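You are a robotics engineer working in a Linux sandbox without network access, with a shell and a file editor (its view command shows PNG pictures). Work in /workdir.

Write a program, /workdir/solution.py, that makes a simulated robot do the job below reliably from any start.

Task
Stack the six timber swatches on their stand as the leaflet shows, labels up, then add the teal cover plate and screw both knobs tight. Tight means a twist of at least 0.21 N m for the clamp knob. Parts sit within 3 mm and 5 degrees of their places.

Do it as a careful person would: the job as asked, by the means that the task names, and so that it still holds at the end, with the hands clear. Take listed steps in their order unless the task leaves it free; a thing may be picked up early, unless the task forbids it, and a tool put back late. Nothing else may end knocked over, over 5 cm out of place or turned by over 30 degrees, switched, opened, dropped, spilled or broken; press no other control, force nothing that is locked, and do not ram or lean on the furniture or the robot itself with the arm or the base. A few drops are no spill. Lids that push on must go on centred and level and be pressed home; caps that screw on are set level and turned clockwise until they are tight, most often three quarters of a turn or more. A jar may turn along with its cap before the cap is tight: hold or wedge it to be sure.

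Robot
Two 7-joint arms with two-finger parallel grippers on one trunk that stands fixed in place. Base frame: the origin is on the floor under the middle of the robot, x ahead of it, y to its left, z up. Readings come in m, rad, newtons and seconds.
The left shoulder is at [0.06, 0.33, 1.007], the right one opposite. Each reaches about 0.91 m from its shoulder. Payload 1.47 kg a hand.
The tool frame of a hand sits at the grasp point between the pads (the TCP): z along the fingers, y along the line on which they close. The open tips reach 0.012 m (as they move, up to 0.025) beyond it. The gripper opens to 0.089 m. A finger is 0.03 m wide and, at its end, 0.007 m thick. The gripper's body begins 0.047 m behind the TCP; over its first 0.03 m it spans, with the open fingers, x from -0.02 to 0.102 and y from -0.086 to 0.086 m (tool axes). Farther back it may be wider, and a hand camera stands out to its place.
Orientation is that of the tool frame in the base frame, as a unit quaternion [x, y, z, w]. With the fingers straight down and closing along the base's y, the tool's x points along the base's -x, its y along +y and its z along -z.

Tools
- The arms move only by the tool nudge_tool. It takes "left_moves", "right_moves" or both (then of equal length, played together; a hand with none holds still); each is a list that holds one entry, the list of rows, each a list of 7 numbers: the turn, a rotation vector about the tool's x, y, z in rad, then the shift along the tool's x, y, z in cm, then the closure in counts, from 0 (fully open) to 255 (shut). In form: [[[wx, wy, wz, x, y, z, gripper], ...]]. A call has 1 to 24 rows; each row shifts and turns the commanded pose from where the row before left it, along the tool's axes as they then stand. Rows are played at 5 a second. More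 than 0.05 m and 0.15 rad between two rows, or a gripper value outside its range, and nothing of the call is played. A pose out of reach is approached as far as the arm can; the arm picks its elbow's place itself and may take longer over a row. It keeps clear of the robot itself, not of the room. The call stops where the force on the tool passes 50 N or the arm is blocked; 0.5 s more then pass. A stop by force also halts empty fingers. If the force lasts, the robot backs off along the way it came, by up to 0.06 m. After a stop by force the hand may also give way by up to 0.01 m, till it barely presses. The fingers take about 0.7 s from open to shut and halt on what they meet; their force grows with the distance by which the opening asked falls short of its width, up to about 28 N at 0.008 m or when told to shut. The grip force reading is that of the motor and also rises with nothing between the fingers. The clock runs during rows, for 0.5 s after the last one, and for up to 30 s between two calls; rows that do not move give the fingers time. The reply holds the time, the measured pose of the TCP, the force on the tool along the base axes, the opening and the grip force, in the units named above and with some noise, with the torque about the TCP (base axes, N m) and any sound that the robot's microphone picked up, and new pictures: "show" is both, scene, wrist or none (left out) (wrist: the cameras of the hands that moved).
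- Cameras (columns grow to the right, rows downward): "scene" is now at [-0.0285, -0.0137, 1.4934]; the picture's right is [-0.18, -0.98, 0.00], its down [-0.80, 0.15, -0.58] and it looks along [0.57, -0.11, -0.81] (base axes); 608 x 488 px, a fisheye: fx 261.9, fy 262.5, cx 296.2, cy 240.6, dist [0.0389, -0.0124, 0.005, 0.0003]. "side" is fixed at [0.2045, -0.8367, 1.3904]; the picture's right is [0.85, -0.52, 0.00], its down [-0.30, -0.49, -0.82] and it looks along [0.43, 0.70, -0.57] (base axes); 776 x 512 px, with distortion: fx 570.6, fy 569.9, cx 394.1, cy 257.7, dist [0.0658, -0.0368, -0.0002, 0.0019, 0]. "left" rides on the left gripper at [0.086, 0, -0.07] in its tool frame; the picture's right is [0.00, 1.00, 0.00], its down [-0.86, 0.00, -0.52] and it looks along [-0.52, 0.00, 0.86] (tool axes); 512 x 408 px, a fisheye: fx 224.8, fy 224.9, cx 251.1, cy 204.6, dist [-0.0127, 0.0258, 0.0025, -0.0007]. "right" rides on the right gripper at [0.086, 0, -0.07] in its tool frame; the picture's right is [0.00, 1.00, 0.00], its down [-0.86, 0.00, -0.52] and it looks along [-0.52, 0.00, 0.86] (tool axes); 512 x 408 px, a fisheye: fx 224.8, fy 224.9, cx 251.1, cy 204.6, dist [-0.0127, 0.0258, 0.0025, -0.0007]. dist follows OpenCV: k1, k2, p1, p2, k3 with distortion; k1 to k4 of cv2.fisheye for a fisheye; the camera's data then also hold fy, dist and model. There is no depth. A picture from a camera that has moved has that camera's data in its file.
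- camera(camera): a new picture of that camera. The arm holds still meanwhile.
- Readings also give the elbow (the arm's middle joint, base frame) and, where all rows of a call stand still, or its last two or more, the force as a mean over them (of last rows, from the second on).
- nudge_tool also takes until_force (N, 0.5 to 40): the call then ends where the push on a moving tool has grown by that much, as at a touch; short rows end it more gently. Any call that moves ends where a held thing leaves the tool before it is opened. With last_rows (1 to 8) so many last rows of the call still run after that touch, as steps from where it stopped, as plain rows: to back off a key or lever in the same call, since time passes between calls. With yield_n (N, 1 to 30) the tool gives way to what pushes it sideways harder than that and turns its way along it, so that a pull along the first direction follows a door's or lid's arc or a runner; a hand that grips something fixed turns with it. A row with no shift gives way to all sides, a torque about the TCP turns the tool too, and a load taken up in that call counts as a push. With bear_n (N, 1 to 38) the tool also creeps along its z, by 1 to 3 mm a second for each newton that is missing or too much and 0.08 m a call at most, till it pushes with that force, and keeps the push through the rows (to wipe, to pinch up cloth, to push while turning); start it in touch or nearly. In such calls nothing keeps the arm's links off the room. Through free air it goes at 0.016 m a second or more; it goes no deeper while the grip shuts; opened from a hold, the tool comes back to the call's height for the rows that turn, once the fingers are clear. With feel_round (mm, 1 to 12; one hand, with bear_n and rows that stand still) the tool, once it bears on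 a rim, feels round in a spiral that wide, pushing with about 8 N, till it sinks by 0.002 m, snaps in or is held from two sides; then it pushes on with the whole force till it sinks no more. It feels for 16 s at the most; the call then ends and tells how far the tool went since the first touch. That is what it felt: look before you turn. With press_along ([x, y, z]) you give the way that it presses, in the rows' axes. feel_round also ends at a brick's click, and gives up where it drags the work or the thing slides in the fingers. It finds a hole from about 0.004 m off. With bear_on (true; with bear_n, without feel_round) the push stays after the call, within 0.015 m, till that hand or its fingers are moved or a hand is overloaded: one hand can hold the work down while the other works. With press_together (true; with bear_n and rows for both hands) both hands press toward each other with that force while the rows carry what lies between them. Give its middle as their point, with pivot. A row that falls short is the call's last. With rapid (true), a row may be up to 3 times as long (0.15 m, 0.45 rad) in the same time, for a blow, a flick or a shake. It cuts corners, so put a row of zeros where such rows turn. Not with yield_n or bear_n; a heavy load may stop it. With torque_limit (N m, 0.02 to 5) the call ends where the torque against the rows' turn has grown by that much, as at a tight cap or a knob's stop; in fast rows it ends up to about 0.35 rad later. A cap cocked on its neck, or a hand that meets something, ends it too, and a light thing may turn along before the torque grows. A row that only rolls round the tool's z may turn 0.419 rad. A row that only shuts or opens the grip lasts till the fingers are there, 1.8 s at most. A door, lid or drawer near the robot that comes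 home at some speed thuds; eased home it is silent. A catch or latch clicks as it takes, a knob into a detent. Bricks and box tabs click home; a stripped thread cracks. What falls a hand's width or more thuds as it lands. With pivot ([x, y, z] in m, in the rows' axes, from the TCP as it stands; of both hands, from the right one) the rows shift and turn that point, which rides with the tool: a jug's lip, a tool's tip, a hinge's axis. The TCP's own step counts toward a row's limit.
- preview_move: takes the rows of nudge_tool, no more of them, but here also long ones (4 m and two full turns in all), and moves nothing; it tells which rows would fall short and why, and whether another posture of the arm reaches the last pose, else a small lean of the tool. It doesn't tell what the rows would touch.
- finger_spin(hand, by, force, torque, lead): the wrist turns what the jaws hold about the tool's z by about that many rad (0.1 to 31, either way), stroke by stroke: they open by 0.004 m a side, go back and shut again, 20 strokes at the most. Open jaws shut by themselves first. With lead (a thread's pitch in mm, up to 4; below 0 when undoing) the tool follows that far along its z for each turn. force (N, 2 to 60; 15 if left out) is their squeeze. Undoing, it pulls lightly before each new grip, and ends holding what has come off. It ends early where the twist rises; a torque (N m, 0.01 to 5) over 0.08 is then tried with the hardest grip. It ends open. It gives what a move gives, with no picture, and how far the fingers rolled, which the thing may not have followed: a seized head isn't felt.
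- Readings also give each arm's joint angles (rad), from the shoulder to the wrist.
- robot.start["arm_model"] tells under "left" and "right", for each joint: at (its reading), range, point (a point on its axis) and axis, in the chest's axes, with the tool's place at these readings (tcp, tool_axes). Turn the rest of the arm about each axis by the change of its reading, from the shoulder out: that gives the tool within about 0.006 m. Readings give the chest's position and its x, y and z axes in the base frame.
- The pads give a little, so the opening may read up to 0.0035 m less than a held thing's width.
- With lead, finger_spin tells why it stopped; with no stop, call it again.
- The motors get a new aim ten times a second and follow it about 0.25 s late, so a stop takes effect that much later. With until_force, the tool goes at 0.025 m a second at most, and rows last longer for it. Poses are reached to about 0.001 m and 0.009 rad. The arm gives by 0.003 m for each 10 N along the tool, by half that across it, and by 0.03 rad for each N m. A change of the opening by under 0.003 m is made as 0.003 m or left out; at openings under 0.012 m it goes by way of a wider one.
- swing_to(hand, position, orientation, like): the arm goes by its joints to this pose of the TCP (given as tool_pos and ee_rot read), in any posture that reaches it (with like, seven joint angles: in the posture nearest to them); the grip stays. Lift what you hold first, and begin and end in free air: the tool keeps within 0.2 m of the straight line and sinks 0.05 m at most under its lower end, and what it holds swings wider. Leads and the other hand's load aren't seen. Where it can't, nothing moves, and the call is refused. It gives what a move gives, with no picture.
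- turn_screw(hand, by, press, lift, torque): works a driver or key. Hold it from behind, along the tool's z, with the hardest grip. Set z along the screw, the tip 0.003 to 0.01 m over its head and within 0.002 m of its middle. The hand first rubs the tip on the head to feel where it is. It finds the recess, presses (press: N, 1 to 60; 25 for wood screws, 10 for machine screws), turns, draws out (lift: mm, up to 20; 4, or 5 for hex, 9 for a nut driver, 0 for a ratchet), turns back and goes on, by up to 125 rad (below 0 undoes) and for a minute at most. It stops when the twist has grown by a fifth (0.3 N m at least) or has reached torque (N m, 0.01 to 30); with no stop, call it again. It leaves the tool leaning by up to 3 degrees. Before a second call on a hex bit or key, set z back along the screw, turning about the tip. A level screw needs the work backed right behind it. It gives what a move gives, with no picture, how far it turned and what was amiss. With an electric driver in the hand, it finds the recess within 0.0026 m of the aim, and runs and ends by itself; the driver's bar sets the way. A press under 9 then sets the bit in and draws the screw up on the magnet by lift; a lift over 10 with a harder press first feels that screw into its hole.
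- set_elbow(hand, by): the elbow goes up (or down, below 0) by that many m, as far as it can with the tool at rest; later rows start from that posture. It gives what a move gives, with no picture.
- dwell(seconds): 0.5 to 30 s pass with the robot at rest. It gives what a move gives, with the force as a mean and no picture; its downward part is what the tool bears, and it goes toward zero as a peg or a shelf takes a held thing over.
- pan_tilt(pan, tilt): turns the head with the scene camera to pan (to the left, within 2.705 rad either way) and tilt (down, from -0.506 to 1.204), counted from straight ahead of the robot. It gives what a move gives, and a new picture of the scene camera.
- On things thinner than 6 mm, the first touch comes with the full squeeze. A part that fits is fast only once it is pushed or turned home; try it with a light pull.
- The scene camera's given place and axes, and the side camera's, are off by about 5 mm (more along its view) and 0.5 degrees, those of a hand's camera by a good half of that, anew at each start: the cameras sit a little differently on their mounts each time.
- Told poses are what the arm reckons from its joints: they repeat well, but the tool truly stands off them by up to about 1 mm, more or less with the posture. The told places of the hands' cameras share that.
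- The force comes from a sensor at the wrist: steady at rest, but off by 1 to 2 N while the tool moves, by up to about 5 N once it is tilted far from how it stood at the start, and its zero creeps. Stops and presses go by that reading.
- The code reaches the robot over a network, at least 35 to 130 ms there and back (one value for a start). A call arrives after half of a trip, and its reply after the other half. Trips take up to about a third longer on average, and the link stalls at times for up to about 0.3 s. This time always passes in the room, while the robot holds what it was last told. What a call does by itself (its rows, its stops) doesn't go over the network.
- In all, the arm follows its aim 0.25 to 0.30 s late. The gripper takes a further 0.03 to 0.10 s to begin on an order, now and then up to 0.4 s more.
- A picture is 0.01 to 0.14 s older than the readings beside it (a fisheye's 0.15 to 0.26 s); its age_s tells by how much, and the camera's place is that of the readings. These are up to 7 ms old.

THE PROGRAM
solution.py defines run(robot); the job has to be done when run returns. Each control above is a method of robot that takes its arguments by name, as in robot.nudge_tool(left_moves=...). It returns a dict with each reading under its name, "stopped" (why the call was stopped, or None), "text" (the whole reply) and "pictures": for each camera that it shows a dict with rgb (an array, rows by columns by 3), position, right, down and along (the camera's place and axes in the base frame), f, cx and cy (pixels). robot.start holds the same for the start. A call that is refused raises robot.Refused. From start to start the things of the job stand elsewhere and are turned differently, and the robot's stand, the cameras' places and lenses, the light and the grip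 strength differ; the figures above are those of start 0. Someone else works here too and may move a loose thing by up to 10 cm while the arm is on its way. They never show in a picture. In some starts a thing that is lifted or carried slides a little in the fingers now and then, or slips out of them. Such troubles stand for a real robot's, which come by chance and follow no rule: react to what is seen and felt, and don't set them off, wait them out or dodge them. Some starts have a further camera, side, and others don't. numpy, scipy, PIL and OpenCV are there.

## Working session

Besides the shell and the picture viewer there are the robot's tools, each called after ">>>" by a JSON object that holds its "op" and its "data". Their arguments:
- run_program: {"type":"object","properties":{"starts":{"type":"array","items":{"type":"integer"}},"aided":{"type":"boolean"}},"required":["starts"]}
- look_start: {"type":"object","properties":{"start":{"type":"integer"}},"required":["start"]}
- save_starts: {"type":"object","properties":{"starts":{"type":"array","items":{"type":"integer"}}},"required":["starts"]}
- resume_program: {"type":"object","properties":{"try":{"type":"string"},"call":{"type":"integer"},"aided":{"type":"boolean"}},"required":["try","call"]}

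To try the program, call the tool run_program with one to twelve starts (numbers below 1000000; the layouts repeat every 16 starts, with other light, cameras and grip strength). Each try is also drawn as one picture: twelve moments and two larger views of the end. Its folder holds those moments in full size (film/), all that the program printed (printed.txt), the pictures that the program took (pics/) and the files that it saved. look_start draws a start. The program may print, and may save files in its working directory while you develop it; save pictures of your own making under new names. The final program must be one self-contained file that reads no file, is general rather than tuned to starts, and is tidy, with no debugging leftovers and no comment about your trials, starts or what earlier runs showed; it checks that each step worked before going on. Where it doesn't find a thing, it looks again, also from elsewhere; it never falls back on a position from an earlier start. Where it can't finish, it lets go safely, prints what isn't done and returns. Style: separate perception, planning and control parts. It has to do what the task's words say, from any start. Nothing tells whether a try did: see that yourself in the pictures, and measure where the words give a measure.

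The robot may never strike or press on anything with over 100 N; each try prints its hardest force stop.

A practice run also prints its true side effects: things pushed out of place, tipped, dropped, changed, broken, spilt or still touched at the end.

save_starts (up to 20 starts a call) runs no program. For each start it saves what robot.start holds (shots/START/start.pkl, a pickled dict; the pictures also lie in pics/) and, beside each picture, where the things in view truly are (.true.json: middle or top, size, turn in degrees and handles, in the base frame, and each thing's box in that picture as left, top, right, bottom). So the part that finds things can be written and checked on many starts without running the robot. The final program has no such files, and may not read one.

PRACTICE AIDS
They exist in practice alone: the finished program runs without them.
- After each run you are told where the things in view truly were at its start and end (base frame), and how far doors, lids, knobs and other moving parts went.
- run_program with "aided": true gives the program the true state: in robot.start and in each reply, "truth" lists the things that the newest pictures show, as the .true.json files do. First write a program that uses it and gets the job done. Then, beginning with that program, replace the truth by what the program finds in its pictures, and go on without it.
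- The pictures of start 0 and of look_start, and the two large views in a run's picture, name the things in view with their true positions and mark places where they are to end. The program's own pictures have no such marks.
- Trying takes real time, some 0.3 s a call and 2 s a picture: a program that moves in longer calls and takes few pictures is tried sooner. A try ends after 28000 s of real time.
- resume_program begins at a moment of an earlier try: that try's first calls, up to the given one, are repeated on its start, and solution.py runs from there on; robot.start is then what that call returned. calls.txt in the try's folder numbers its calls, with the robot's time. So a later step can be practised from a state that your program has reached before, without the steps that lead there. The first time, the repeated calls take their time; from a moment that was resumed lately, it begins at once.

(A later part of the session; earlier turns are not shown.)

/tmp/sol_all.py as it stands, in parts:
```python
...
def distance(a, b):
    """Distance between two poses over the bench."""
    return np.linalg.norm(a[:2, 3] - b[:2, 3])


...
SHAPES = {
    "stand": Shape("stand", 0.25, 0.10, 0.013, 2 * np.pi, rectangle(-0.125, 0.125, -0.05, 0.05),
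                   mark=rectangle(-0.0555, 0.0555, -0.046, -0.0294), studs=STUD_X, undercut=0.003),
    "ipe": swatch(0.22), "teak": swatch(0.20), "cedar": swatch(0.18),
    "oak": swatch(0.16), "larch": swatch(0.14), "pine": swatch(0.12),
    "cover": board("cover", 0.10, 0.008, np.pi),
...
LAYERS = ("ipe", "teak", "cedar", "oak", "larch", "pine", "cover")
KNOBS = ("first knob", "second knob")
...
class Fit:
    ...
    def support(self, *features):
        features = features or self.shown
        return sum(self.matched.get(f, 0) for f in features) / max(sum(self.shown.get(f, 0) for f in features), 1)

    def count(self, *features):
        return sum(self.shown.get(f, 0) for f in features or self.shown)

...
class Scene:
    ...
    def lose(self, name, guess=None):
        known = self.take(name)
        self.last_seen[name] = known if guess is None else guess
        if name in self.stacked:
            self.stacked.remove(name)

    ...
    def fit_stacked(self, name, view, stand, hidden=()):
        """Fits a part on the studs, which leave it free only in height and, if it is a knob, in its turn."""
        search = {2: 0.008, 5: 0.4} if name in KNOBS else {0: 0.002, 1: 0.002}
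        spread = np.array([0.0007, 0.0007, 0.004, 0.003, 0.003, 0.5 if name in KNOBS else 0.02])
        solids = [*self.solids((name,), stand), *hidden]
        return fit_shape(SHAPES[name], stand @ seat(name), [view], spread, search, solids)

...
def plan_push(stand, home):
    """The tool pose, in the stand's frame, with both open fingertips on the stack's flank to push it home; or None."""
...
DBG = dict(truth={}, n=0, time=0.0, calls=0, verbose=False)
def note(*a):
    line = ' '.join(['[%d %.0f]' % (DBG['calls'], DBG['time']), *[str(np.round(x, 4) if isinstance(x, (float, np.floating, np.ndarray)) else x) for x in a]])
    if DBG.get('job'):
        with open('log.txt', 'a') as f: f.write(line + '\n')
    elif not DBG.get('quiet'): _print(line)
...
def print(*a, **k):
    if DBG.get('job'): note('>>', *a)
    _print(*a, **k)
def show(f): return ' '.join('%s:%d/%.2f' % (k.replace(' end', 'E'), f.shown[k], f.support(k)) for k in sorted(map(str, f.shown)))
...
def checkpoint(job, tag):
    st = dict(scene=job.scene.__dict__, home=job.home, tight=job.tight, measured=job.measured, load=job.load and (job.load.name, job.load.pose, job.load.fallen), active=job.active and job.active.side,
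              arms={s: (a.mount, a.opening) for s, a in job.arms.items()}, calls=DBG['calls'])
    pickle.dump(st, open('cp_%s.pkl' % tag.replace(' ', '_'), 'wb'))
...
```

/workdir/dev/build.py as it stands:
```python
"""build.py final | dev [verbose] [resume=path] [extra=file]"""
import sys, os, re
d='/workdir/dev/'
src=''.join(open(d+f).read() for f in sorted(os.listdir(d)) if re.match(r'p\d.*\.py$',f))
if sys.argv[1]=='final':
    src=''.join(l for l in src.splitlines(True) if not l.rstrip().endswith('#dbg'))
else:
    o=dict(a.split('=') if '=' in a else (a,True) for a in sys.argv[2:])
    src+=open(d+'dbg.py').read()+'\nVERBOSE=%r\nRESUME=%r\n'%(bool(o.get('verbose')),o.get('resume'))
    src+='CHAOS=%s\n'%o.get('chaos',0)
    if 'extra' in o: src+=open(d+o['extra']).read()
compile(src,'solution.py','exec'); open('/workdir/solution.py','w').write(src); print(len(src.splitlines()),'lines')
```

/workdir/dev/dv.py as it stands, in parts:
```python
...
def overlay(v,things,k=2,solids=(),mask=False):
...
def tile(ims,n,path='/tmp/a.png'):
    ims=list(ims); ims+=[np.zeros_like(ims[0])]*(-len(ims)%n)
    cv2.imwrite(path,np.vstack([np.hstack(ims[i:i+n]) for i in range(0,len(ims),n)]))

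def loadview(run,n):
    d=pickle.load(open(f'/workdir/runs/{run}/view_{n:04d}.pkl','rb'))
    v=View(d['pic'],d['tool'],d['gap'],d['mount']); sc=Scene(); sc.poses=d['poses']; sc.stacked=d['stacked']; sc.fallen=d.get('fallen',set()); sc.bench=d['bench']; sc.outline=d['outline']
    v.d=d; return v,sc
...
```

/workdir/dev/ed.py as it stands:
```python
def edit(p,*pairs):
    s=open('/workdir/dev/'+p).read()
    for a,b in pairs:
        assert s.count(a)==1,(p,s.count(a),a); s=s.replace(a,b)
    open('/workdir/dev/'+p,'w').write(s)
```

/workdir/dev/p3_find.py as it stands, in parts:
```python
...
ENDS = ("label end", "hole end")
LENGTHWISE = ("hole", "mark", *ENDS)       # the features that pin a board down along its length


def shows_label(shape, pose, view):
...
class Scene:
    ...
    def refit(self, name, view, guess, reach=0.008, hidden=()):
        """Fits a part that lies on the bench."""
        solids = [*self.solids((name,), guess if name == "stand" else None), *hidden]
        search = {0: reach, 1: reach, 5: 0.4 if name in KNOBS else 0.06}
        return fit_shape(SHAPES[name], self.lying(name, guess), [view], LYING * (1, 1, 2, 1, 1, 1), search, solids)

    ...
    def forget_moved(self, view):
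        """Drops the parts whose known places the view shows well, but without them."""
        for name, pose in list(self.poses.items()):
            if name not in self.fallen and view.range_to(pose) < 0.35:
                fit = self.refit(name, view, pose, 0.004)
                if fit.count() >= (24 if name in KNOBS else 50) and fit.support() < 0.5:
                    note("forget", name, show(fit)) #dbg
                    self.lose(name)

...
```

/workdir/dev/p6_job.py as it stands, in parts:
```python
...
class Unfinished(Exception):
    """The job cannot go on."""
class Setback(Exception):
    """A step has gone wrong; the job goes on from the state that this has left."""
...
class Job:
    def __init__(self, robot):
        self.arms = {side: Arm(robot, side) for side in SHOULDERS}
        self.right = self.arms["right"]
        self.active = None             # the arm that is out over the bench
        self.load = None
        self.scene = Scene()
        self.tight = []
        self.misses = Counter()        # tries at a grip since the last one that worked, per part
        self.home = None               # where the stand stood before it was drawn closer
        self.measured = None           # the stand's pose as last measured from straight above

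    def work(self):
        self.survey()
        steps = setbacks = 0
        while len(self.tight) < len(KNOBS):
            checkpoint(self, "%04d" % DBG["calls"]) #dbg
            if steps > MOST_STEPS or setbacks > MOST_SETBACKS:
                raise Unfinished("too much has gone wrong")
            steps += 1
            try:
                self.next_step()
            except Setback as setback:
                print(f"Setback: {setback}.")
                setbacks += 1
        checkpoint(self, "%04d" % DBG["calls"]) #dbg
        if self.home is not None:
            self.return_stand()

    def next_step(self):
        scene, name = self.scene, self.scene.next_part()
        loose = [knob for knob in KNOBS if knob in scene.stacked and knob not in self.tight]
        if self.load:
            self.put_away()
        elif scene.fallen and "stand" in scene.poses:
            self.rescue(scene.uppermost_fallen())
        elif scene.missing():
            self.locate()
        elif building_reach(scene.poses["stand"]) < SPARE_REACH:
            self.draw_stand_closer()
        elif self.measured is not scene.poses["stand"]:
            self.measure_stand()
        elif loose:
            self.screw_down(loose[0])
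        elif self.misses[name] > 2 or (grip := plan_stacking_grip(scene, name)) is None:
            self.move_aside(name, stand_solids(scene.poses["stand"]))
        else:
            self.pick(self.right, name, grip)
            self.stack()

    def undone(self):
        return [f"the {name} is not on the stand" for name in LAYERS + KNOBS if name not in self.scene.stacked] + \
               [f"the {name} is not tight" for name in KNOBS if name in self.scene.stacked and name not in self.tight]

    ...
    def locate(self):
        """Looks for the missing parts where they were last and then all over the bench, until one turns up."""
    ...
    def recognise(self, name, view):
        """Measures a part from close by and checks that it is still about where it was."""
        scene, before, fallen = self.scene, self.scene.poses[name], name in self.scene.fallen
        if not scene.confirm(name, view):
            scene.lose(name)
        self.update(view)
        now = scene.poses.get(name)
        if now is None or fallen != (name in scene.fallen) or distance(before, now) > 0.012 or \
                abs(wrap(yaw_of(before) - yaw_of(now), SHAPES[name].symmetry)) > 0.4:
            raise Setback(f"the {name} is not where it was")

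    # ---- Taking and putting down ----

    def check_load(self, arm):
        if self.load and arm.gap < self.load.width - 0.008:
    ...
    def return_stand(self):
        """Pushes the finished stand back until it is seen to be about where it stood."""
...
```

```bash
cd /workdir/dev; python - <<'E'
from ed import edit
edit('p3_find.py',
('''        """Fits a part that lies on the bench."""
''','''        """Fits a part that lies on the bench, after a coarse search within `reach` of the guess."""
'''),
('''        search = {0: reach, 1: reach, 5: 0.4 if name in KNOBS else 0.06}
''','''        search = {0: reach, 1: reach, 5: 0.4 if name in KNOBS else 0.06} if reach else None
'''),
('''                fit = self.refit(name, view, pose, 0.004)
                if fit.count() >= (24 if name in KNOBS else 50) and fit.support() < 0.5:
                    note("forget", name, show(fit)) #dbg
''','''                fit = max((self.refit(name, view, pose, reach) for reach in (0.0, 0.004)), key=Fit.support)
                if fit.count() >= WELL_SHOWN[SHAPES[name].kind] and fit.support() < 0.5:
                    note("forget", name, show(fit)) #dbg
'''),
('''LENGTHWISE = ("hole", "mark", *ENDS)       # the features that pin a board down along its length
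''','''LENGTHWISE = ("hole", "mark", *ENDS)       # the features that pin a board down along its length
WELL_SHOWN = {"knob": 24, "cover": 50, "swatch": 50, "stand": 100}     # edge points in a good view of a part
'''))
edit('p6_job.py',
('''        while len(self.tight) < len(KNOBS):
''','''        while self.undone():
'''),
('''        checkpoint(self, "%04d" % DBG["calls"]) #dbg
        if self.home is not None:
            self.return_stand()
''',''),
('''            self.locate()
        elif building_reach''','''            self.locate()
        elif len(self.tight) == len(KNOBS):
            self.return_stand()
            self.home = None
        elif building_reach'''),
('''        return [f"the {name} is not on the stand" for name in LAYERS + KNOBS if name not in self.scene.stacked] + \\
               [f"the {name} is not tight" for name in KNOBS if name in self.scene.stacked and name not in self.tight]
''','''        stacked = self.scene.stacked
        return [*(f"the {name} is not on the stand" for name in LAYERS + KNOBS if name not in stacked),
                *(f"the {name} is not tight" for name in KNOBS if name in stacked and name not in self.tight),
                *(["the stand is not back in its place"] if self.home is not None else [])]
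'''),
('''        self.home = None               # where the stand stood before it was drawn closer
''','''        self.home = None               # where the stand belongs, while it is drawn closer
'''),
('''            raise Setback(f"the {name} is not where it was")

''','''            raise Setback(f"the {name} is not where it was")
        if "stand" not in scene.poses:
            raise Setback("the stand is not where it was")

'''))
E
sed -n '/def return_stand/,/# ---- Stacking/p' p6_job.py; sed -n '/^def plan_push/,$p' p4_plan.py; grep -h returned ../runs/02[89]_*/log.txt ../runs/030*/log.txt | cut -d' ' -f3- | tr '\n' ';'
```

```text
    def return_stand(self):
        """Pushes the finished stand back until it is seen to be about where it stood."""
        arm, scene = self.right, self.scene
        scene.lose("stand")
        for _ in range(3):
            self.locate()
            stand = scene.poses["stand"]
            note("returned", diff(self.home, stand)) #dbg
            if (push := plan_push(stand, self.home)) is None:
                return
            self.travel(arm, stand @ push @ STAND_BACK)
            self.go(arm, stand @ push @ rigid((0, 0, -0.015)))
            arm.move(stand @ push, step=0.005)
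            arm.move(self.home @ push, step=0.005, until_force=25)
            arm.move(arm.aim @ STAND_BACK)
            scene.lose("stand", self.home)

    # ---- Stacking ----
def plan_push(stand, home):
    """The tool pose, in the stand's frame, with both open fingertips on the stack's flank to push it home; or None."""
    across = (home - stand)[:3, 3] @ stand[:3, 1]
    side = np.sign(across)
    corner = hand_pose((-0.015, -side * SHAPES["cedar"].width / 2, 0.03), side * np.pi / 2, np.radians(40))
    push = corner @ rigid((-FINGER_HALF_WIDTH, 0, -tip_reach(FULL_GAP)))
    return push if abs(across) > 0.012 and reachable("right", np.array([stand, home]) @ push).all() else None


returned d(17.0 -37.6 0.0|-0 -0 131);returned d(10.9 -4.4 -0.1|-0 -0 -10);returned d(-11.3 -34.2 0.0|-0 0 173);returned d(-11.8 -9.3 0.0|-0 0 6);returned d(19.9 -85.8 -0.1|-0 -0 387);returned d(2.5 -9.8 -0.7|-0 -1 -13);returned d(18.4 -37.1 -0.9|-0 -0 121);returned d(11.3 -2.4 -0.8|-0 -0 -10);returned d(-14.6 -30.3 0.8|-1 0 174);returned d(-13.8 -7.4 0.2|-1 0 19);returned d(18.6 -38.3 -0.3|0 -0 127);returned d(13.4 -4.4 -0.4|0 -0 -3);returned d(1.9 -76.1 1.0|-0 1 277);returned d(-6.7 -4.3 -0.4|-0 -0 -36);returned d(-16.4 -48.5 -0.5|-0 -0 237);returned d(-19.1 -7.4 -0.2|-0 -0 -41);returned d(-22.1 -50.0 -0.1|-1 -0 271);returned d(-22.3 -6.8 -0.1|-0 -0 -6);returned d(45.1 -74.1 0.4|-0 0 285);returned d(30.2 -8.5 -1.2|-0 -0 -48);returned d(-6.0 -64.9 -0.1|0 -0 297);returned d(-12.6 -8.4 0.5|0 0 41);returned d(25.6 -49.7 -0.2|-0 -0 158);returned d(18.2 -7.5 -0.5|-0 -0 -34);returned d(45.9 -75.5 0.3|0 -0 246);returned d(30.5 -8.0 0.2|0 -0 -16);returned d(27.7 -81.0 -0.9|-0 -0 309);returned d(18.2 -3.9 -0.9|-0 -0 -23);returned d(-14.8 -54.1 -0.5|-0 -0 277);returned d(-16.5 -5.5 -0.1|-0 -1 -27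);returned d(-11.0 -53.2 -0.3|0 -1 252);returned d(-14.7 -11.1 0.0|0 -0 -20);returned d(18.4 -38.6 0.2|-0 -0 133);returned d(12.8 -7.3 -0.2|-0 -0 -10);returned d(5.5 -30.4 -0.0|-0 -1 89);returned d(3.7 -7.2 0.5|-0 -0 -11);returned d(6.8 -46.1 0.1|-0 -0 166);returned d(1.9 -9.3 0.2|-0 0 -30);returned d(18.8 -86.5 -0.4|-0 -0 350);returned d(2.4 -5.6 -0.8|-0 -0 -55);returned d(3.8 -74.0 -0.1|-0 -0 280);returned d(-5.7 -6.3 -0.5|-0 -1 -41);returned d(28.2 -66.7 -0.4|-1 -0 289);returned d(14.7 -6.7 -0.6|-1 -0 -19);returned d(27.7 -80.8 -0.2|0 -0 339);returned d(10.3 -8.5 -0.5|0 -0 -30);returned d(-29.0 -49.2 0.2|-1 -0 240);returned d(-15.5 -5.9 0.1|-1 0 -4);returned d(20.5 -86.3 -0.5|-0 -0 374);returned d(3.6 -6.8 -0.5|-0 -1 -37);
```

```bash
cd /workdir/dev; python - <<'E'
from ed import edit
edit('p6_job.py',
('''            self.return_stand()
            self.home = None
''','''            self.return_stand()
'''),
('''        scene.lose("stand")
        for _ in range(3):
            self.locate()
            stand = scene.poses["stand"]
''','''        scene.lose("stand")
        self.locate()
        for _ in range(3):
            stand = scene.poses["stand"]
'''),
('''            if (push := plan_push(stand, self.home)) is None:
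                return
''','''            if (push := plan_push(stand, self.home)) is None:
                break
'''),
('''            scene.lose("stand", self.home)
''','''            scene.lose("stand", self.home)
            self.locate()
        if distance(scene.poses["stand"], self.home) > 0.05:
            raise Unfinished("the stand cannot be pushed back")
        self.home = None
'''))
E
python build.py dev
```

```text
2170 lines
```

>>> {"op": "run_program", "data": {"starts": [405,406,410], "aided": true}}

```text
start 405: the program ran to its end; ended at 1320 s after 567 calls; force stops 0; side effects: none; picture: runs/032_start405/film.png
truly, at the start (base frame, m): swatch stand middle [0.785, -0.134, 0.793], turned -104.0 degrees; ipe swatch middle [0.689, -0.385, 0.746], turned 2.0 degrees; teak swatch middle [0.716, 0.069, 0.746], turned 9.0 degrees; cedar swatch middle [0.724, -0.468, 0.746], turned -1.0 degrees; oak swatch middle [0.654, 0.279, 0.746], turned 11.0 degrees; larch swatch middle [0.749, 0.165, 0.746], turned 11.0 degrees; pine swatch middle [0.733, -0.31, 0.746], turned 1.0 degrees; cover plate middle [0.602, -0.057, 0.744], turned -94.0 degrees; clamp knob middle [0.672, -0.15, 0.748], turned -91.0 degrees; clamp knob middle [0.653, -0.212, 0.748], turned -112.0 degrees
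truly, at the end (base frame, m): swatch stand middle [0.776, -0.138, 0.793], turned -105.0 degrees; ipe swatch middle [0.777, -0.137, 0.759], turned -105.0 degrees; teak swatch middle [0.779, -0.128, 0.771], turned -104.0 degrees; cedar swatch middle [0.782, -0.118, 0.783], turned -105.0 degrees; oak swatch middle [0.784, -0.108, 0.795], turned -105.0 degrees; larch swatch middle [0.786, -0.098, 0.807], turned -105.0 degrees; pine swatch middle [0.789, -0.089, 0.819], turned -105.0 degrees; cover plate middle [0.791, -0.079, 0.829], turned 75.0 degrees; clamp knob middle [0.785, -0.105, 0.841], turned 93.0 degrees; clamp knob middle [0.799, -0.051, 0.841], turned 90.0 degrees
Setback: the fingers missed the teak.
The first knob took a twist of 0.28 N m.
The second knob took a twist of 0.29 N m.
The stack is built and both knobs are tight.

start 406: the program ran to its end; ended at 1320 s after 576 calls; force stops 0; side effects: none; picture: runs/032_start406/film.png
truly, at the start (base frame, m): swatch stand middle [0.765, -0.106, 0.793], turned -81.0 degrees; ipe swatch middle [0.712, -0.395, 0.746], turned 5.0 degrees; teak swatch middle [0.652, 0.094, 0.746], turned 2.0 degrees; cedar swatch middle [0.747, -0.519, 0.746], turned 12.0 degrees; oak swatch middle [0.728, 0.28, 0.746], turned 12.0 degrees; larch swatch middle [0.654, 0.183, 0.746], turned -3.0 degrees; pine swatch middle [0.661, -0.302, 0.746], turned 9.0 degrees; cover plate middle [0.62, -0.013, 0.744], turned -82.0 degrees; clamp knob middle [0.604, -0.161, 0.748], turned -102.0 degrees; clamp knob middle [0.651, -0.228, 0.748], turned -97.0 degrees
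truly, at the end (base frame, m): swatch stand middle [0.76, -0.087, 0.793], turned -75.0 degrees; ipe swatch middle [0.761, -0.086, 0.759], turned -75.0 degrees; teak swatch middle [0.757, -0.077, 0.771], turned -75.0 degrees; cedar swatch middle [0.755, -0.065, 0.783], turned -75.0 degrees; oak swatch middle [0.752, -0.056, 0.795], turned -75.0 degrees; larch swatch middle [0.75, -0.046, 0.807], turned -75.0 degrees; pine swatch middle [0.747, -0.037, 0.818], turned -75.0 degrees; cover plate middle [0.744, -0.028, 0.828], turned 105.0 degrees; clamp knob middle [0.737, 0.0, 0.841], turned 133.0 degrees; clamp knob middle [0.751, -0.054, 0.841], turned 87.0 degrees
Setback: the teak slipped out of the fingers.
The first knob took a twist of 0.28 N m.
The second knob took a twist of 0.30 N m.
The stack is built and both knobs are tight.

start 410: the program ran to its end; ended at 1428 s after 607 calls; force stops 0; side effects: none; picture: runs/032_start410/film.png
truly, at the start (base frame, m): swatch stand middle [0.735, -0.116, 0.793], turned -93.0 degrees; ipe swatch middle [0.675, -0.4, 0.746], turned -6.0 degrees; teak swatch middle [0.696, 0.076, 0.746], turned 4.0 degrees; cedar swatch middle [0.816, -0.518, 0.746], turned -16.0 degrees; oak swatch middle [0.698, 0.282, 0.746], turned -30.0 degrees; larch swatch middle [0.688, 0.158, 0.746], turned -2.0 degrees; pine swatch middle [0.641, -0.307, 0.746], turned 5.0 degrees; cover plate middle [0.59, -0.065, 0.744], turned -103.0 degrees; clamp knob middle [0.644, -0.153, 0.748], turned -103.0 degrees; clamp knob middle [0.571, -0.216, 0.748], turned -75.0 degrees
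truly, at the end (base frame, m): swatch stand middle [0.731, -0.121, 0.793], turned -93.0 degrees; ipe swatch middle [0.731, -0.12, 0.759], turned -93.0 degrees; teak swatch middle [0.731, -0.11, 0.771], turned -93.0 degrees; cedar swatch middle [0.731, -0.099, 0.783], turned -93.0 degrees; oak swatch middle [0.732, -0.09, 0.795], turned -93.0 degrees; larch swatch middle [0.733, -0.08, 0.807], turned -92.0 degrees; pine swatch middle [0.732, -0.07, 0.818], turned -93.0 degrees; cover plate middle [0.733, -0.06, 0.828], turned 87.0 degrees; clamp knob middle [0.735, -0.032, 0.841], turned 77.0 degrees; clamp knob middle [0.732, -0.087, 0.841], turned 77.0 degrees
Setback: the ipe does not sit in its place.
Setback: the stand is not where it was.
Setback: the stand is not where it was.
Setback: the stand is not where it was.
Setback: the stand is not where it was.
Setback: the stand is not where it was.
Setback: the stand is not where it was.
Setback: the stand is not where it was.
Setback: the stand is not where it was.
Setback: the stand is not where it was.
Setback: the stand is not where it was.
The first knob took a twist of 0.29 N m.
The second knob took a twist of 0.29 N m.
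The stack is built and both knobs are tight.
```

```bash
cd /workdir; grep -v -E '^\[[0-9]+ [0-9]+\]     ' runs/032_start410/log.txt | cut -c1-220 | sed -n 1,110p
```

```text
[19 43] found stand [ 0.7326 -0.1169  0.7486] T(-2.4 -0.9 0.0)
[19 43] found teak [0.6951 0.0765 0.7512] T(-0.9 0.5 0.4)
[19 43] found oak [0.6961 0.2808 0.7512] T(-1.9 -1.2 0.2)
[19 43] found larch [0.6868 0.1576 0.7508] T(-1.2 -0.4 0.0)
[19 43] found pine [ 0.6398 -0.3099  0.7514] T(-1.2 -2.9 0.1)
[19 43] found cover [ 0.5894 -0.0625  0.7476] T(-0.6 2.5 0.2)
[19 43] found first knob [ 0.6418 -0.1527  0.7567] T(-2.2 0.3 -5.1)
[19 43] found second knob [ 0.5697 -0.2146  0.7567] T(-1.3 1.4 4.1)
[19 43] calibrated right [-1.1845 -0.427  -5.2524  2.7728  2.059  -2.3812] 0.7396 0.1448 33
[19 43] calibrated left [-1.8987 -0.3441 -2.5461 -1.0539  4.3999  4.404 ] 0.7396 0.1378 17
[19 43] found ipe [ 0.6757 -0.3998  0.7512] T(0.7 0.2 -0.2)
[26 69] track d(-0.0 0.0 0.0|0 0 0) 0
[26 69] guess cedar [ 0.8142 -0.5171  0.7586] 17.4998 0
[26 69] UNTWIST left [-1.072, -0.251, 1.408, 2.26, 0.183, 0.515, 0.246]
[32 84] found cedar [ 0.8163 -0.5179  0.752 ] T(0.3 0.1 -0.1)
[32 84] drag [-0.0492 -0.0087  0.    ] ['cover', 'first knob'] -0.0301
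[32 84] move cover right lean 0.0 x 0.0 to [ 0.5575 -0.125   0.7476] 91.9562 tilt 0.0 hand 0.0
[35 98] confirm cover d(0.7 -1.8 1.1|-0 -0 3) hole:32/0.93 holeE:10/1.00 side:40/1.00 T(0.3 0.1 0.1)
[37 100] still cover d(-0.2 -0.3 -0.3|0 0 0) 0.97 0.99
[40 105] gripped cover 0.05 [-0.2, 0.6, 2.1] d(0.3 0.1 -0.9|-1 2 2)
[41 106] held cover d(0.1 -0.0 -0.1|-0 1 0) 0.98 0.98 hole:32/0.96 holeE:10/1.00 labelE:20/1.00 side:17/1.00
[45 110] held cover d(0.2 0.0 -0.6|0 1 -0) 0.97 0.96 hole:32/1.00 holeE:10/0.80 labelE:20/0.98 side:17/1.00
[49 115] drag [-0.0492 -0.0087  0.    ] ['first knob'] -0.0301
[49 115] move first knob right lean 0.0 x -0.0 to [ 0.7575 -0.2875  0.7563] 8.6143 tilt 0.0 hand 0.0
[53 122] confirm first knob d(2.5 -0.3 0.2|-0 -0 8) hole:16/1.00 side:33/0.91 T(0.9 0.1 -0.4)
[55 124] still first knob d(0.0 -0.1 0.2|0 0 14) 0.86 0.94
[55 124] NARROW first knob 0.0032
[59 129] gripped first knob 0.0296 [-0.8, 0.4, 0.7] d(0.3 -0.0 0.1|-2 1 -3)
[60 130] held first knob d(0.0 0.2 1.3|16 -0 0) 0.78 0.75 hole:16/0.75 side:27/0.80
[65 136] held first knob d(0.0 -0.2 -0.1|-2 0 0) 0.93 0.86 hole:16/0.86 side:27/0.96
[69 141] drag [-0.0492 -0.0087  0.    ] [] -0.0301
[73 149] confirm stand d(0.1 2.5 1.0|0 1 4) holeE:20/0.95 labelE:20/1.00 mark:28/0.97 side:91/1.00 stud:28/0.93 T(0.2 0.3 0.4)
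[82 165] confirm stand d(1.0 4.3 -0.1|0 1 -46) holeE:20/0.85 labelE:20/1.00 mark:28/1.00 side:100/1.00 stud:28/0.93 T(-0.1 0.3 0.3)
[84 170] confirm stand d(0.3 -0.1 -0.2|0 -1 -0) holeE:20/0.95 labelE:20/1.00 mark:28/0.43 side:100/1.00 stud:56/0.70 T(-0.2 -0.0 0.3)
[87 175] confirm ipe d(-0.2 -0.1 0.7|0 0 1) hole:32/0.94 holeE:10/1.00 mark:11/1.00 side:88/0.75 T(0.4 0.1 -0.1)
[89 177] still ipe d(0.6 -0.5 0.6|-0 -1 -0) 0.87 1.00
[92 182] gripped ipe 0.05 [-1.2, 0.0, 0.2] d(-0.8 0.2 0.1|-0 -4 2)
[93 183] held ipe d(0.1 0.0 0.8|-0 -7 0) 0.99 1.00 hole:32/1.00 labelE:10/1.00 mark:11/1.00 side:41/0.98
[98 190] held ipe d(0.1 -0.0 -0.4|0 1 -0) 0.93 1.00 hole:32/1.00 labelE:10/1.00 mark:11/1.00 side:44/0.84
[98 190] staging d(0.0 -0.5 0.2|0 0 -0) holeE:7/1.00 labelE:17/1.00 mark:24/0.68 side:50/0.93 stud:36/0.93
[100 193] held ipe d(0.0 0.0 0.2|-0 2 0) 0.98 1.00 hole:32/1.00 labelE:10/1.00 mark:11/1.00 side:42/0.96
[105 202] BLOCKED ipe 79.7569
[106 214] felt 0.001 0.3627 [0.3321 0.1366] [-0.3, 0.2, 0.1] 
[107 215] lowered ipe -0.0314 [-0.6, -0.3, 0.6]
[112 221] track d(-0.4 -0.2 0.2|0 0 0) 1
[112 221] seat? ipe d(0.1 -0.1 0.7|-0 0 12) hole:32/0.43 holeE:10/0.80 mark:11/1.00 side:88/0.65
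[112 221] >> Setback: the ipe does not sit in its place.
[118 235] track d(-0.2 0.2 -0.6|0 1 -1) 3
[118 235] on studs? ipe d(1.1 0.6 0.7|-24 17 3) hole:96/0.74 holeE:30/0.50 mark:33/1.00 side:220/0.71
[120 239] unconfirmed stand holeE:8/1.00 labelE:20/1.00 mark:28/0.33 side:100/1.00 stud:52/0.76
[120 239] >> Setback: the stand is not where it was.
[122 244] found stand [ 0.6965 -0.1246  0.7528] T(0.5 0.4 0.4)
[124 249] unconfirmed stand holeE:8/1.00 labelE:20/1.00 mark:28/0.28 side:100/1.00 stud:52/0.80
[124 249] >> Setback: the stand is not where it was.
[126 254] found stand [ 0.6965 -0.1248  0.753 ] T(0.5 0.2 0.4)
[128 259] unconfirmed stand holeE:8/1.00 labelE:20/1.00 mark:28/0.31 side:100/1.00 stud:52/0.72
[128 259] >> Setback: the stand is not where it was.
[130 264] found stand [ 0.6964 -0.1247  0.7529] T(0.4 0.3 0.4)
[132 269] unconfirmed stand holeE:8/1.00 labelE:20/1.00 mark:28/0.30 side:100/1.00 stud:52/0.76
[132 269] >> Setback: the stand is not where it was.
[134 274] found stand [ 0.6964 -0.1246  0.7532] T(0.4 0.4 0.4)
[136 279] unconfirmed stand holeE:8/1.00 labelE:20/1.00 mark:28/0.41 side:100/1.00 stud:52/0.77
[136 279] >> Setback: the stand is not where it was.
[138 284] found stand [ 0.6964 -0.1246  0.7531] T(0.4 0.4 0.4)
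[140 289] unconfirmed stand holeE:8/1.00 labelE:20/1.00 mark:28/0.36 side:100/1.00 stud:52/0.74
[140 289] >> Setback: the stand is not where it was.
[142 294] found stand [ 0.6965 -0.1247  0.7532] T(0.5 0.3 0.4)
[144 299] unconfirmed stand holeE:8/1.00 labelE:20/1.00 mark:28/0.31 side:100/1.00 stud:52/0.72
[144 299] >> Setback: the stand is not where it was.
[146 304] found stand [ 0.6965 -0.1248  0.7529] T(0.5 0.2 0.3)
[148 309] unconfirmed stand holeE:8/1.00 labelE:20/1.00 mark:28/0.43 side:100/1.00 stud:52/0.74
[148 309] >> Setback: the stand is not where it was.
[150 314] found stand [ 0.6963 -0.1248  0.7531] T(0.3 0.2 0.4)
[152 319] unconfirmed stand holeE:8/1.00 labelE:20/1.00 mark:28/0.39 side:100/1.00 stud:52/0.79
[152 319] >> Setback: the stand is not where it was.
[154 324] found stand [ 0.6964 -0.1247  0.7531] T(0.4 0.3 0.4)
[156 329] unconfirmed stand holeE:8/1.00 labelE:20/1.00 mark:28/0.43 side:100/1.00 stud:52/0.75
[156 329] >> Setback: the stand is not where it was.
[158 334] found stand [ 0.6964 -0.125   0.7531] T(0.4 -0.0 0.3)
[160 340] confirm stand d(-0.3 -0.7 0.4|0 -1 -1) holeE:8/1.00 labelE:20/1.00 mark:28/0.29 side:100/1.00 stud:52/0.71 T(-0.3 0.3 0.3)
[160 340] move teak left lean 0.0 x 0.0 to [0.57   0.075  0.7516] 94.1994 tilt 0.0 hand 0.0
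[164 352] confirm teak d(0.4 0.3 0.0|0 -1 -1) hole:32/1.00 holeE:10/1.00 mark:11/1.00 side:80/1.00 T(-0.5 -0.1 0.1)
[166 354] still teak d(0.2 -0.3 0.7|0 0 1) 0.97 0.94
[170 360] gripped teak 0.05 [0.4, 0.0, 0.1] d(-0.0 -0.3 0.1|-2 -1 -2)
[171 361] held teak d(0.3 0.0 0.9|-0 -2 0) 1.00 1.00 hole:32/1.00 holeE:10/1.00 labelE:10/1.00 mark:11/1.00 side:38/1.00
[175 368] held teak d(-0.2 0.0 -0.4|-0 1 -0) 1.00 1.00 hole:32/1.00 holeE:10/1.00 labelE:10/1.00 mark:11/1.00 side:39/1.00
[184 384] confirm teak d(0.9 -0.8 1.2|-0 -0 0) hole:32/1.00 holeE:10/1.00 mark:11/1.00 side:80/0.96 T(0.3 0.4 0.3)
[186 386] still teak d(-0.2 -0.1 0.0|-0 -0 0) 1.00 1.00
[192 395] gripped teak 0.05 [-1.4, -0.1, 1.8] d(-0.3 -0.3 0.1|-3 5 0)
[193 396] held teak d(-0.3 -0.0 -0.4|-0 3 0) 1.00 1.00 hole:32/1.00 mark:11/1.00 side:33/1.00
[198 406] held teak d(0.1 0.0 0.3|-0 -1 0) 0.94 1.00 hole:27/1.00 mark:11/1.00 side:33/0.88
[198 406] seat? ipe d(-0.5 0.9 -0.5|-2 1 6) hole:25/0.80 holeE:2/1.00 mark:11/1.00 side:75/0.86
[200 409] held teak d(-0.0 0.0 -0.0|0 1 0) 1.00 1.00 hole:27/1.00 mark:11/1.00 side:33/1.00
[205 421] lowered teak 0.8088 [-0.7, 0.0, 0.8]
[210 426] track d(-0.3 -0.1 0.1|0 0 0) 1
[210 426] seat? teak d(-0.1 0.2 -0.8|-0 1 -3) hole:32/0.59 holeE:10/1.00 mark:11/1.00 side:80/0.97
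[210 426] confirm stand d(0.0 0.0 0.0|0 -0 -0) holeE:8/1.00 labelE:20/1.00 mark:6/0.61 side:100/1.00 stud:44/0.91 T(-0.4 0.3 0.3)
[210 426] move cedar right lean 24.0008 x -0.0093 to [ 0.7075 -0.5125  0.7516] -16.0898 tilt 0.0 hand 24.0
[213 434] confirm cedar d(0.2 0.9 0.3|-0 0 4) hole:32/1.00 holeE:10/1.00 mark:11/1.00 side:72/0.99 T(0.8 0.9 0.1)
[215 437] still cedar d(-0.3 -0.6 0.4|0 0 -1) 1.00 1.00
[219 443] gripped cedar 0.05 [-0.8, -0.6, -0.4] d(-0.9 0.2 0.3|0 -2 6)
[220 444] held cedar d(-0.3 -0.0 0.5|-0 -0 0) 0.97 0.95 hole:16/0.88 labelE:10/1.00 mark:11/1.00 side:30/1.00
[224 450] held cedar d(0.1 0.0 -0.1|0 -4 -0) 1.00 1.00 hole:16/1.00 labelE:10/1.00 mark:11/1.00 side:30/1.00
[232 461] confirm cedar d(-0.6 0.2 0.5|-0 0 4) hole:32/1.00 holeE:10/1.00 mark:11/1.00 side:72/1.00 T(0.3 0.6 0.0)
[234 464] still cedar d(0.2 -0.4 0.5|-0 -0 1) 0.94 1.00
[237 469] gripped cedar 0.05 [-0.1, -0.2, 0.5] d(-0.2 -0.3 -0.1|-4 1 4)
[238 470] held cedar d(0.6 0.0 0.5|-0 -0 0) 1.00 1.00 hole:32/1.00 labelE:20/1.00 mark:11/1.00 side:24/1.00
[243 477] held cedar d(-0.3 0.0 -1.5|0 -37 0) 0.98 0.98 hole:32/1.00 labelE:20/0.95 mark:11/1.00 side:29/0.97
[243 477] seat? teak d(-0.4 0.7 -0.2|-1 1 -2) hole:26/0.92 holeE:3/1.00 mark:11/1.00 side:67/0.97
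[245 480] held cedar d(-0.1 -0.0 -0.3|0 2 0) 0.96 0.98 hole:32/1.00 labelE:20/0.93 mark:11/1.00 side:29/0.93
```

```bash
cd /workdir/dev; grep -h "seat?" ../runs/0[23]*/log.txt | python -c "
import sys,re,collections
R=collections.defaultdict(list)
for l in sys.stdin:
    n=l.split()[3]; f={k:(int(c),float(s)) for k,c,s in re.findall(r'(\w+):(\d+)/([\d.]+)',l)}
    k=[x for x in f if x!='hole']
    if not k: continue
    R[n].append((sum(f[x][0]*f[x][1] for x in k)/sum(f[x][0] for x in k),l.strip()))
for n,v in R.items():
    v.sort(); print(n,len(v))
    for s,l in v[:9 if n=='ipe' else 4]: print('   %.2f'%s,l)
"; cat > t39.py <<'E'
from dv import *
ims=[]
for n in (112,120):
    v,sc=loadview('032_start410',n); sc.stacked=['ipe']
    f=sc.fit_stacked('ipe',v,sc.poses['stand']); print(show(f))
    ims+= [overlay(v,{},k=3)[60:1000,450:1060],overlay(v,{'ipe':f.pose},k=3)[60:1000,450:1060]]
tile(ims[:2],2)
E
python t39.py
```

```text
ipe 125
   0.01 [95 198] seat? ipe d(0.0 0.1 0.6|-0 0 -2) mark:11/0.00 side:30/0.01
   0.02 [95 198] seat? ipe d(-0.9 0.1 -1.8|-0 -0 -2) hole:32/0.53 holeE:10/0.00 mark:5/0.00 side:85/0.02
   0.02 [84 168] seat? ipe d(-0.2 -0.4 -2.7|0 -0 -0) hole:32/0.51 holeE:9/0.11 mark:11/0.00 side:28/0.00
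   0.03 [148 289] seat? ipe d(0.4 -0.1 -5.7|-0 -0 4) hole:16/0.69 mark:11/0.01 side:35/0.04
   0.03 [84 168] seat? ipe d(-0.4 -0.1 -6.2|0 -0 5) hole:32/0.66 holeE:10/0.00 mark:11/0.03 side:66/0.04
   0.04 [110 207] seat? ipe d(0.5 -0.2 -6.1|0 0 -9) hole:16/0.72 mark:11/0.01 side:34/0.05
   0.04 [170 334] seat? ipe d(0.4 -0.3 -4.7|0 0 -11) hole:16/0.66 mark:11/0.02 side:36/0.05
   0.06 [79 157] seat? ipe d(0.1 0.3 1.0|0 -0 -9) hole:16/0.62 holeE:1/1.00 mark:11/0.09 side:61/0.04
   0.07 [129 248] seat? ipe d(0.5 0.1 -6.4|-0 -0 10) hole:16/0.75 mark:11/0.00 side:34/0.09
teak 107
   0.28 [241 465] seat? teak d(0.1 -1.7 -1.6|-0 -2 -12) hole:32/0.31 holeE:10/0.03 mark:11/0.64 side:40/0.24
   0.30 [187 334] seat? teak d(0.2 0.4 -7.3|0 -1 27) hole:32/0.66 holeE:10/0.97 mark:11/0.19 side:40/0.17
   0.35 [265 517] seat? teak d(0.4 -1.8 -0.4|-0 -1 -22) hole:32/0.38 holeE:10/0.03 mark:11/0.91 side:40/0.27
   0.40 [187 334] seat? teak d(-0.0 -0.6 -7.8|-1 1 -6) hole:32/0.34 holeE:10/0.90 mark:11/0.00 side:55/0.39
cedar 146
   0.00 [296 613] seat? cedar d(-0.4 -0.3 -5.6|-0 -0 15) hole:16/0.55 side:6/0.00
   0.14 [320 692] seat? cedar d(-0.0 0.3 -2.7|0 0 -8) hole:32/0.50 holeE:10/0.28 mark:9/0.07 side:11/0.08
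   0.16 [308 653] seat? cedar d(-0.1 1.2 4.7|-0 1 6) hole:26/0.73 holeE:20/0.08 mark:5/0.80 side:14/0.05
   0.17 [346 779] seat? cedar d(0.5 -1.2 -1.7|-0 0 -30) hole:32/0.63 holeE:10/0.09 mark:4/0.50 side:22/0.15
oak 96
   0.17 [409 675] seat? oak d(0.0 0.1 -0.5|0 0 -5) hole:7/0.43 holeE:9/0.35 side:9/0.00
   0.18 [409 675] seat? oak d(0.4 0.4 1.9|0 0 -22) hole:16/0.50 holeE:10/0.34 side:16/0.08
   0.92 [280 518] seat? oak d(-0.0 -0.2 -0.6|-0 2 -8) hole:32/0.77 holeE:10/0.87 mark:11/1.00 side:64/0.91
   0.92 [233 420] seat? oak d(-0.9 -0.2 -0.7|0 2 -17) hole:32/0.69 holeE:10/0.90 mark:11/1.00 side:64/0.91
larch 94
   0.90 [315 562] seat? larch d(-0.9 0.5 -0.1|-0 1 -2) hole:32/0.81 holeE:10/0.90 mark:11/1.00 side:56/0.88
   0.92 [290 506] seat? larch d(-0.4 0.8 -0.5|-0 0 -9) hole:32/0.84 holeE:10/0.80 mark:11/0.82 side:55/0.96
   0.92 [350 593] seat? larch d(-0.1 -0.8 -0.3|-0 -0 -2) hole:32/0.84 holeE:10/0.90 mark:11/1.00 side:56/0.91
   0.92 [381 660] seat? larch d(-0.2 -0.1 -0.5|0 -1 -0) hole:32/0.75 holeE:10/0.80 mark:11/1.00 side:56/0.93
pine 94
   0.88 [418 649] seat? pine d(-0.1 0.4 -0.3|0 1 -1) hole:32/0.84 holeE:10/0.88 mark:11/0.36 side:48/1.00
   0.89 [292 487] seat? pine d(-0.2 -0.8 -0.1|-0 2 -1) hole:32/0.78 holeE:10/0.80 mark:11/0.55 side:48/0.98
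   0.89 [282 492] seat? pine d(0.0 -0.3 -0.1|0 3 -0) hole:32/0.84 holeE:10/0.88 mark:11/0.45 side:48/1.00
   0.91 [294 510] seat? pine d(-0.4 0.7 0.2|0 1 -1) hole:32/0.80 holeE:10/0.80 mark:11/0.64 side:48/1.00
cover 135
   0.87 [441 741] seat? cover d(0.7 0.3 0.4|-4 3 8) hole:32/0.74 holeE:10/1.00 labelE:10/0.20 side:40/1.00
   0.90 [355 614] seat? cover d(0.8 -0.1 -0.2|-2 2 2) hole:32/0.57 holeE:10/1.00 labelE:10/0.40 side:40/1.00
   0.92 [396 700] seat? cover d(-0.4 1.2 -0.6|-1 0 -0) hole:32/0.56 holeE:10/1.00 labelE:10/0.50 side:40/1.00
   0.93 [435 744] seat? cover d(1.2 -0.3 0.8|-4 3 5) hole:32/0.66 holeE:10/1.00 labelE:10/0.60 side:40/1.00
hole:32/0.43 holeE:10/0.80 mark:11/1.00 side:88/0.66
hole:32/0.55 holeE:10/0.70 mark:11/1.00 side:88/0.63
```

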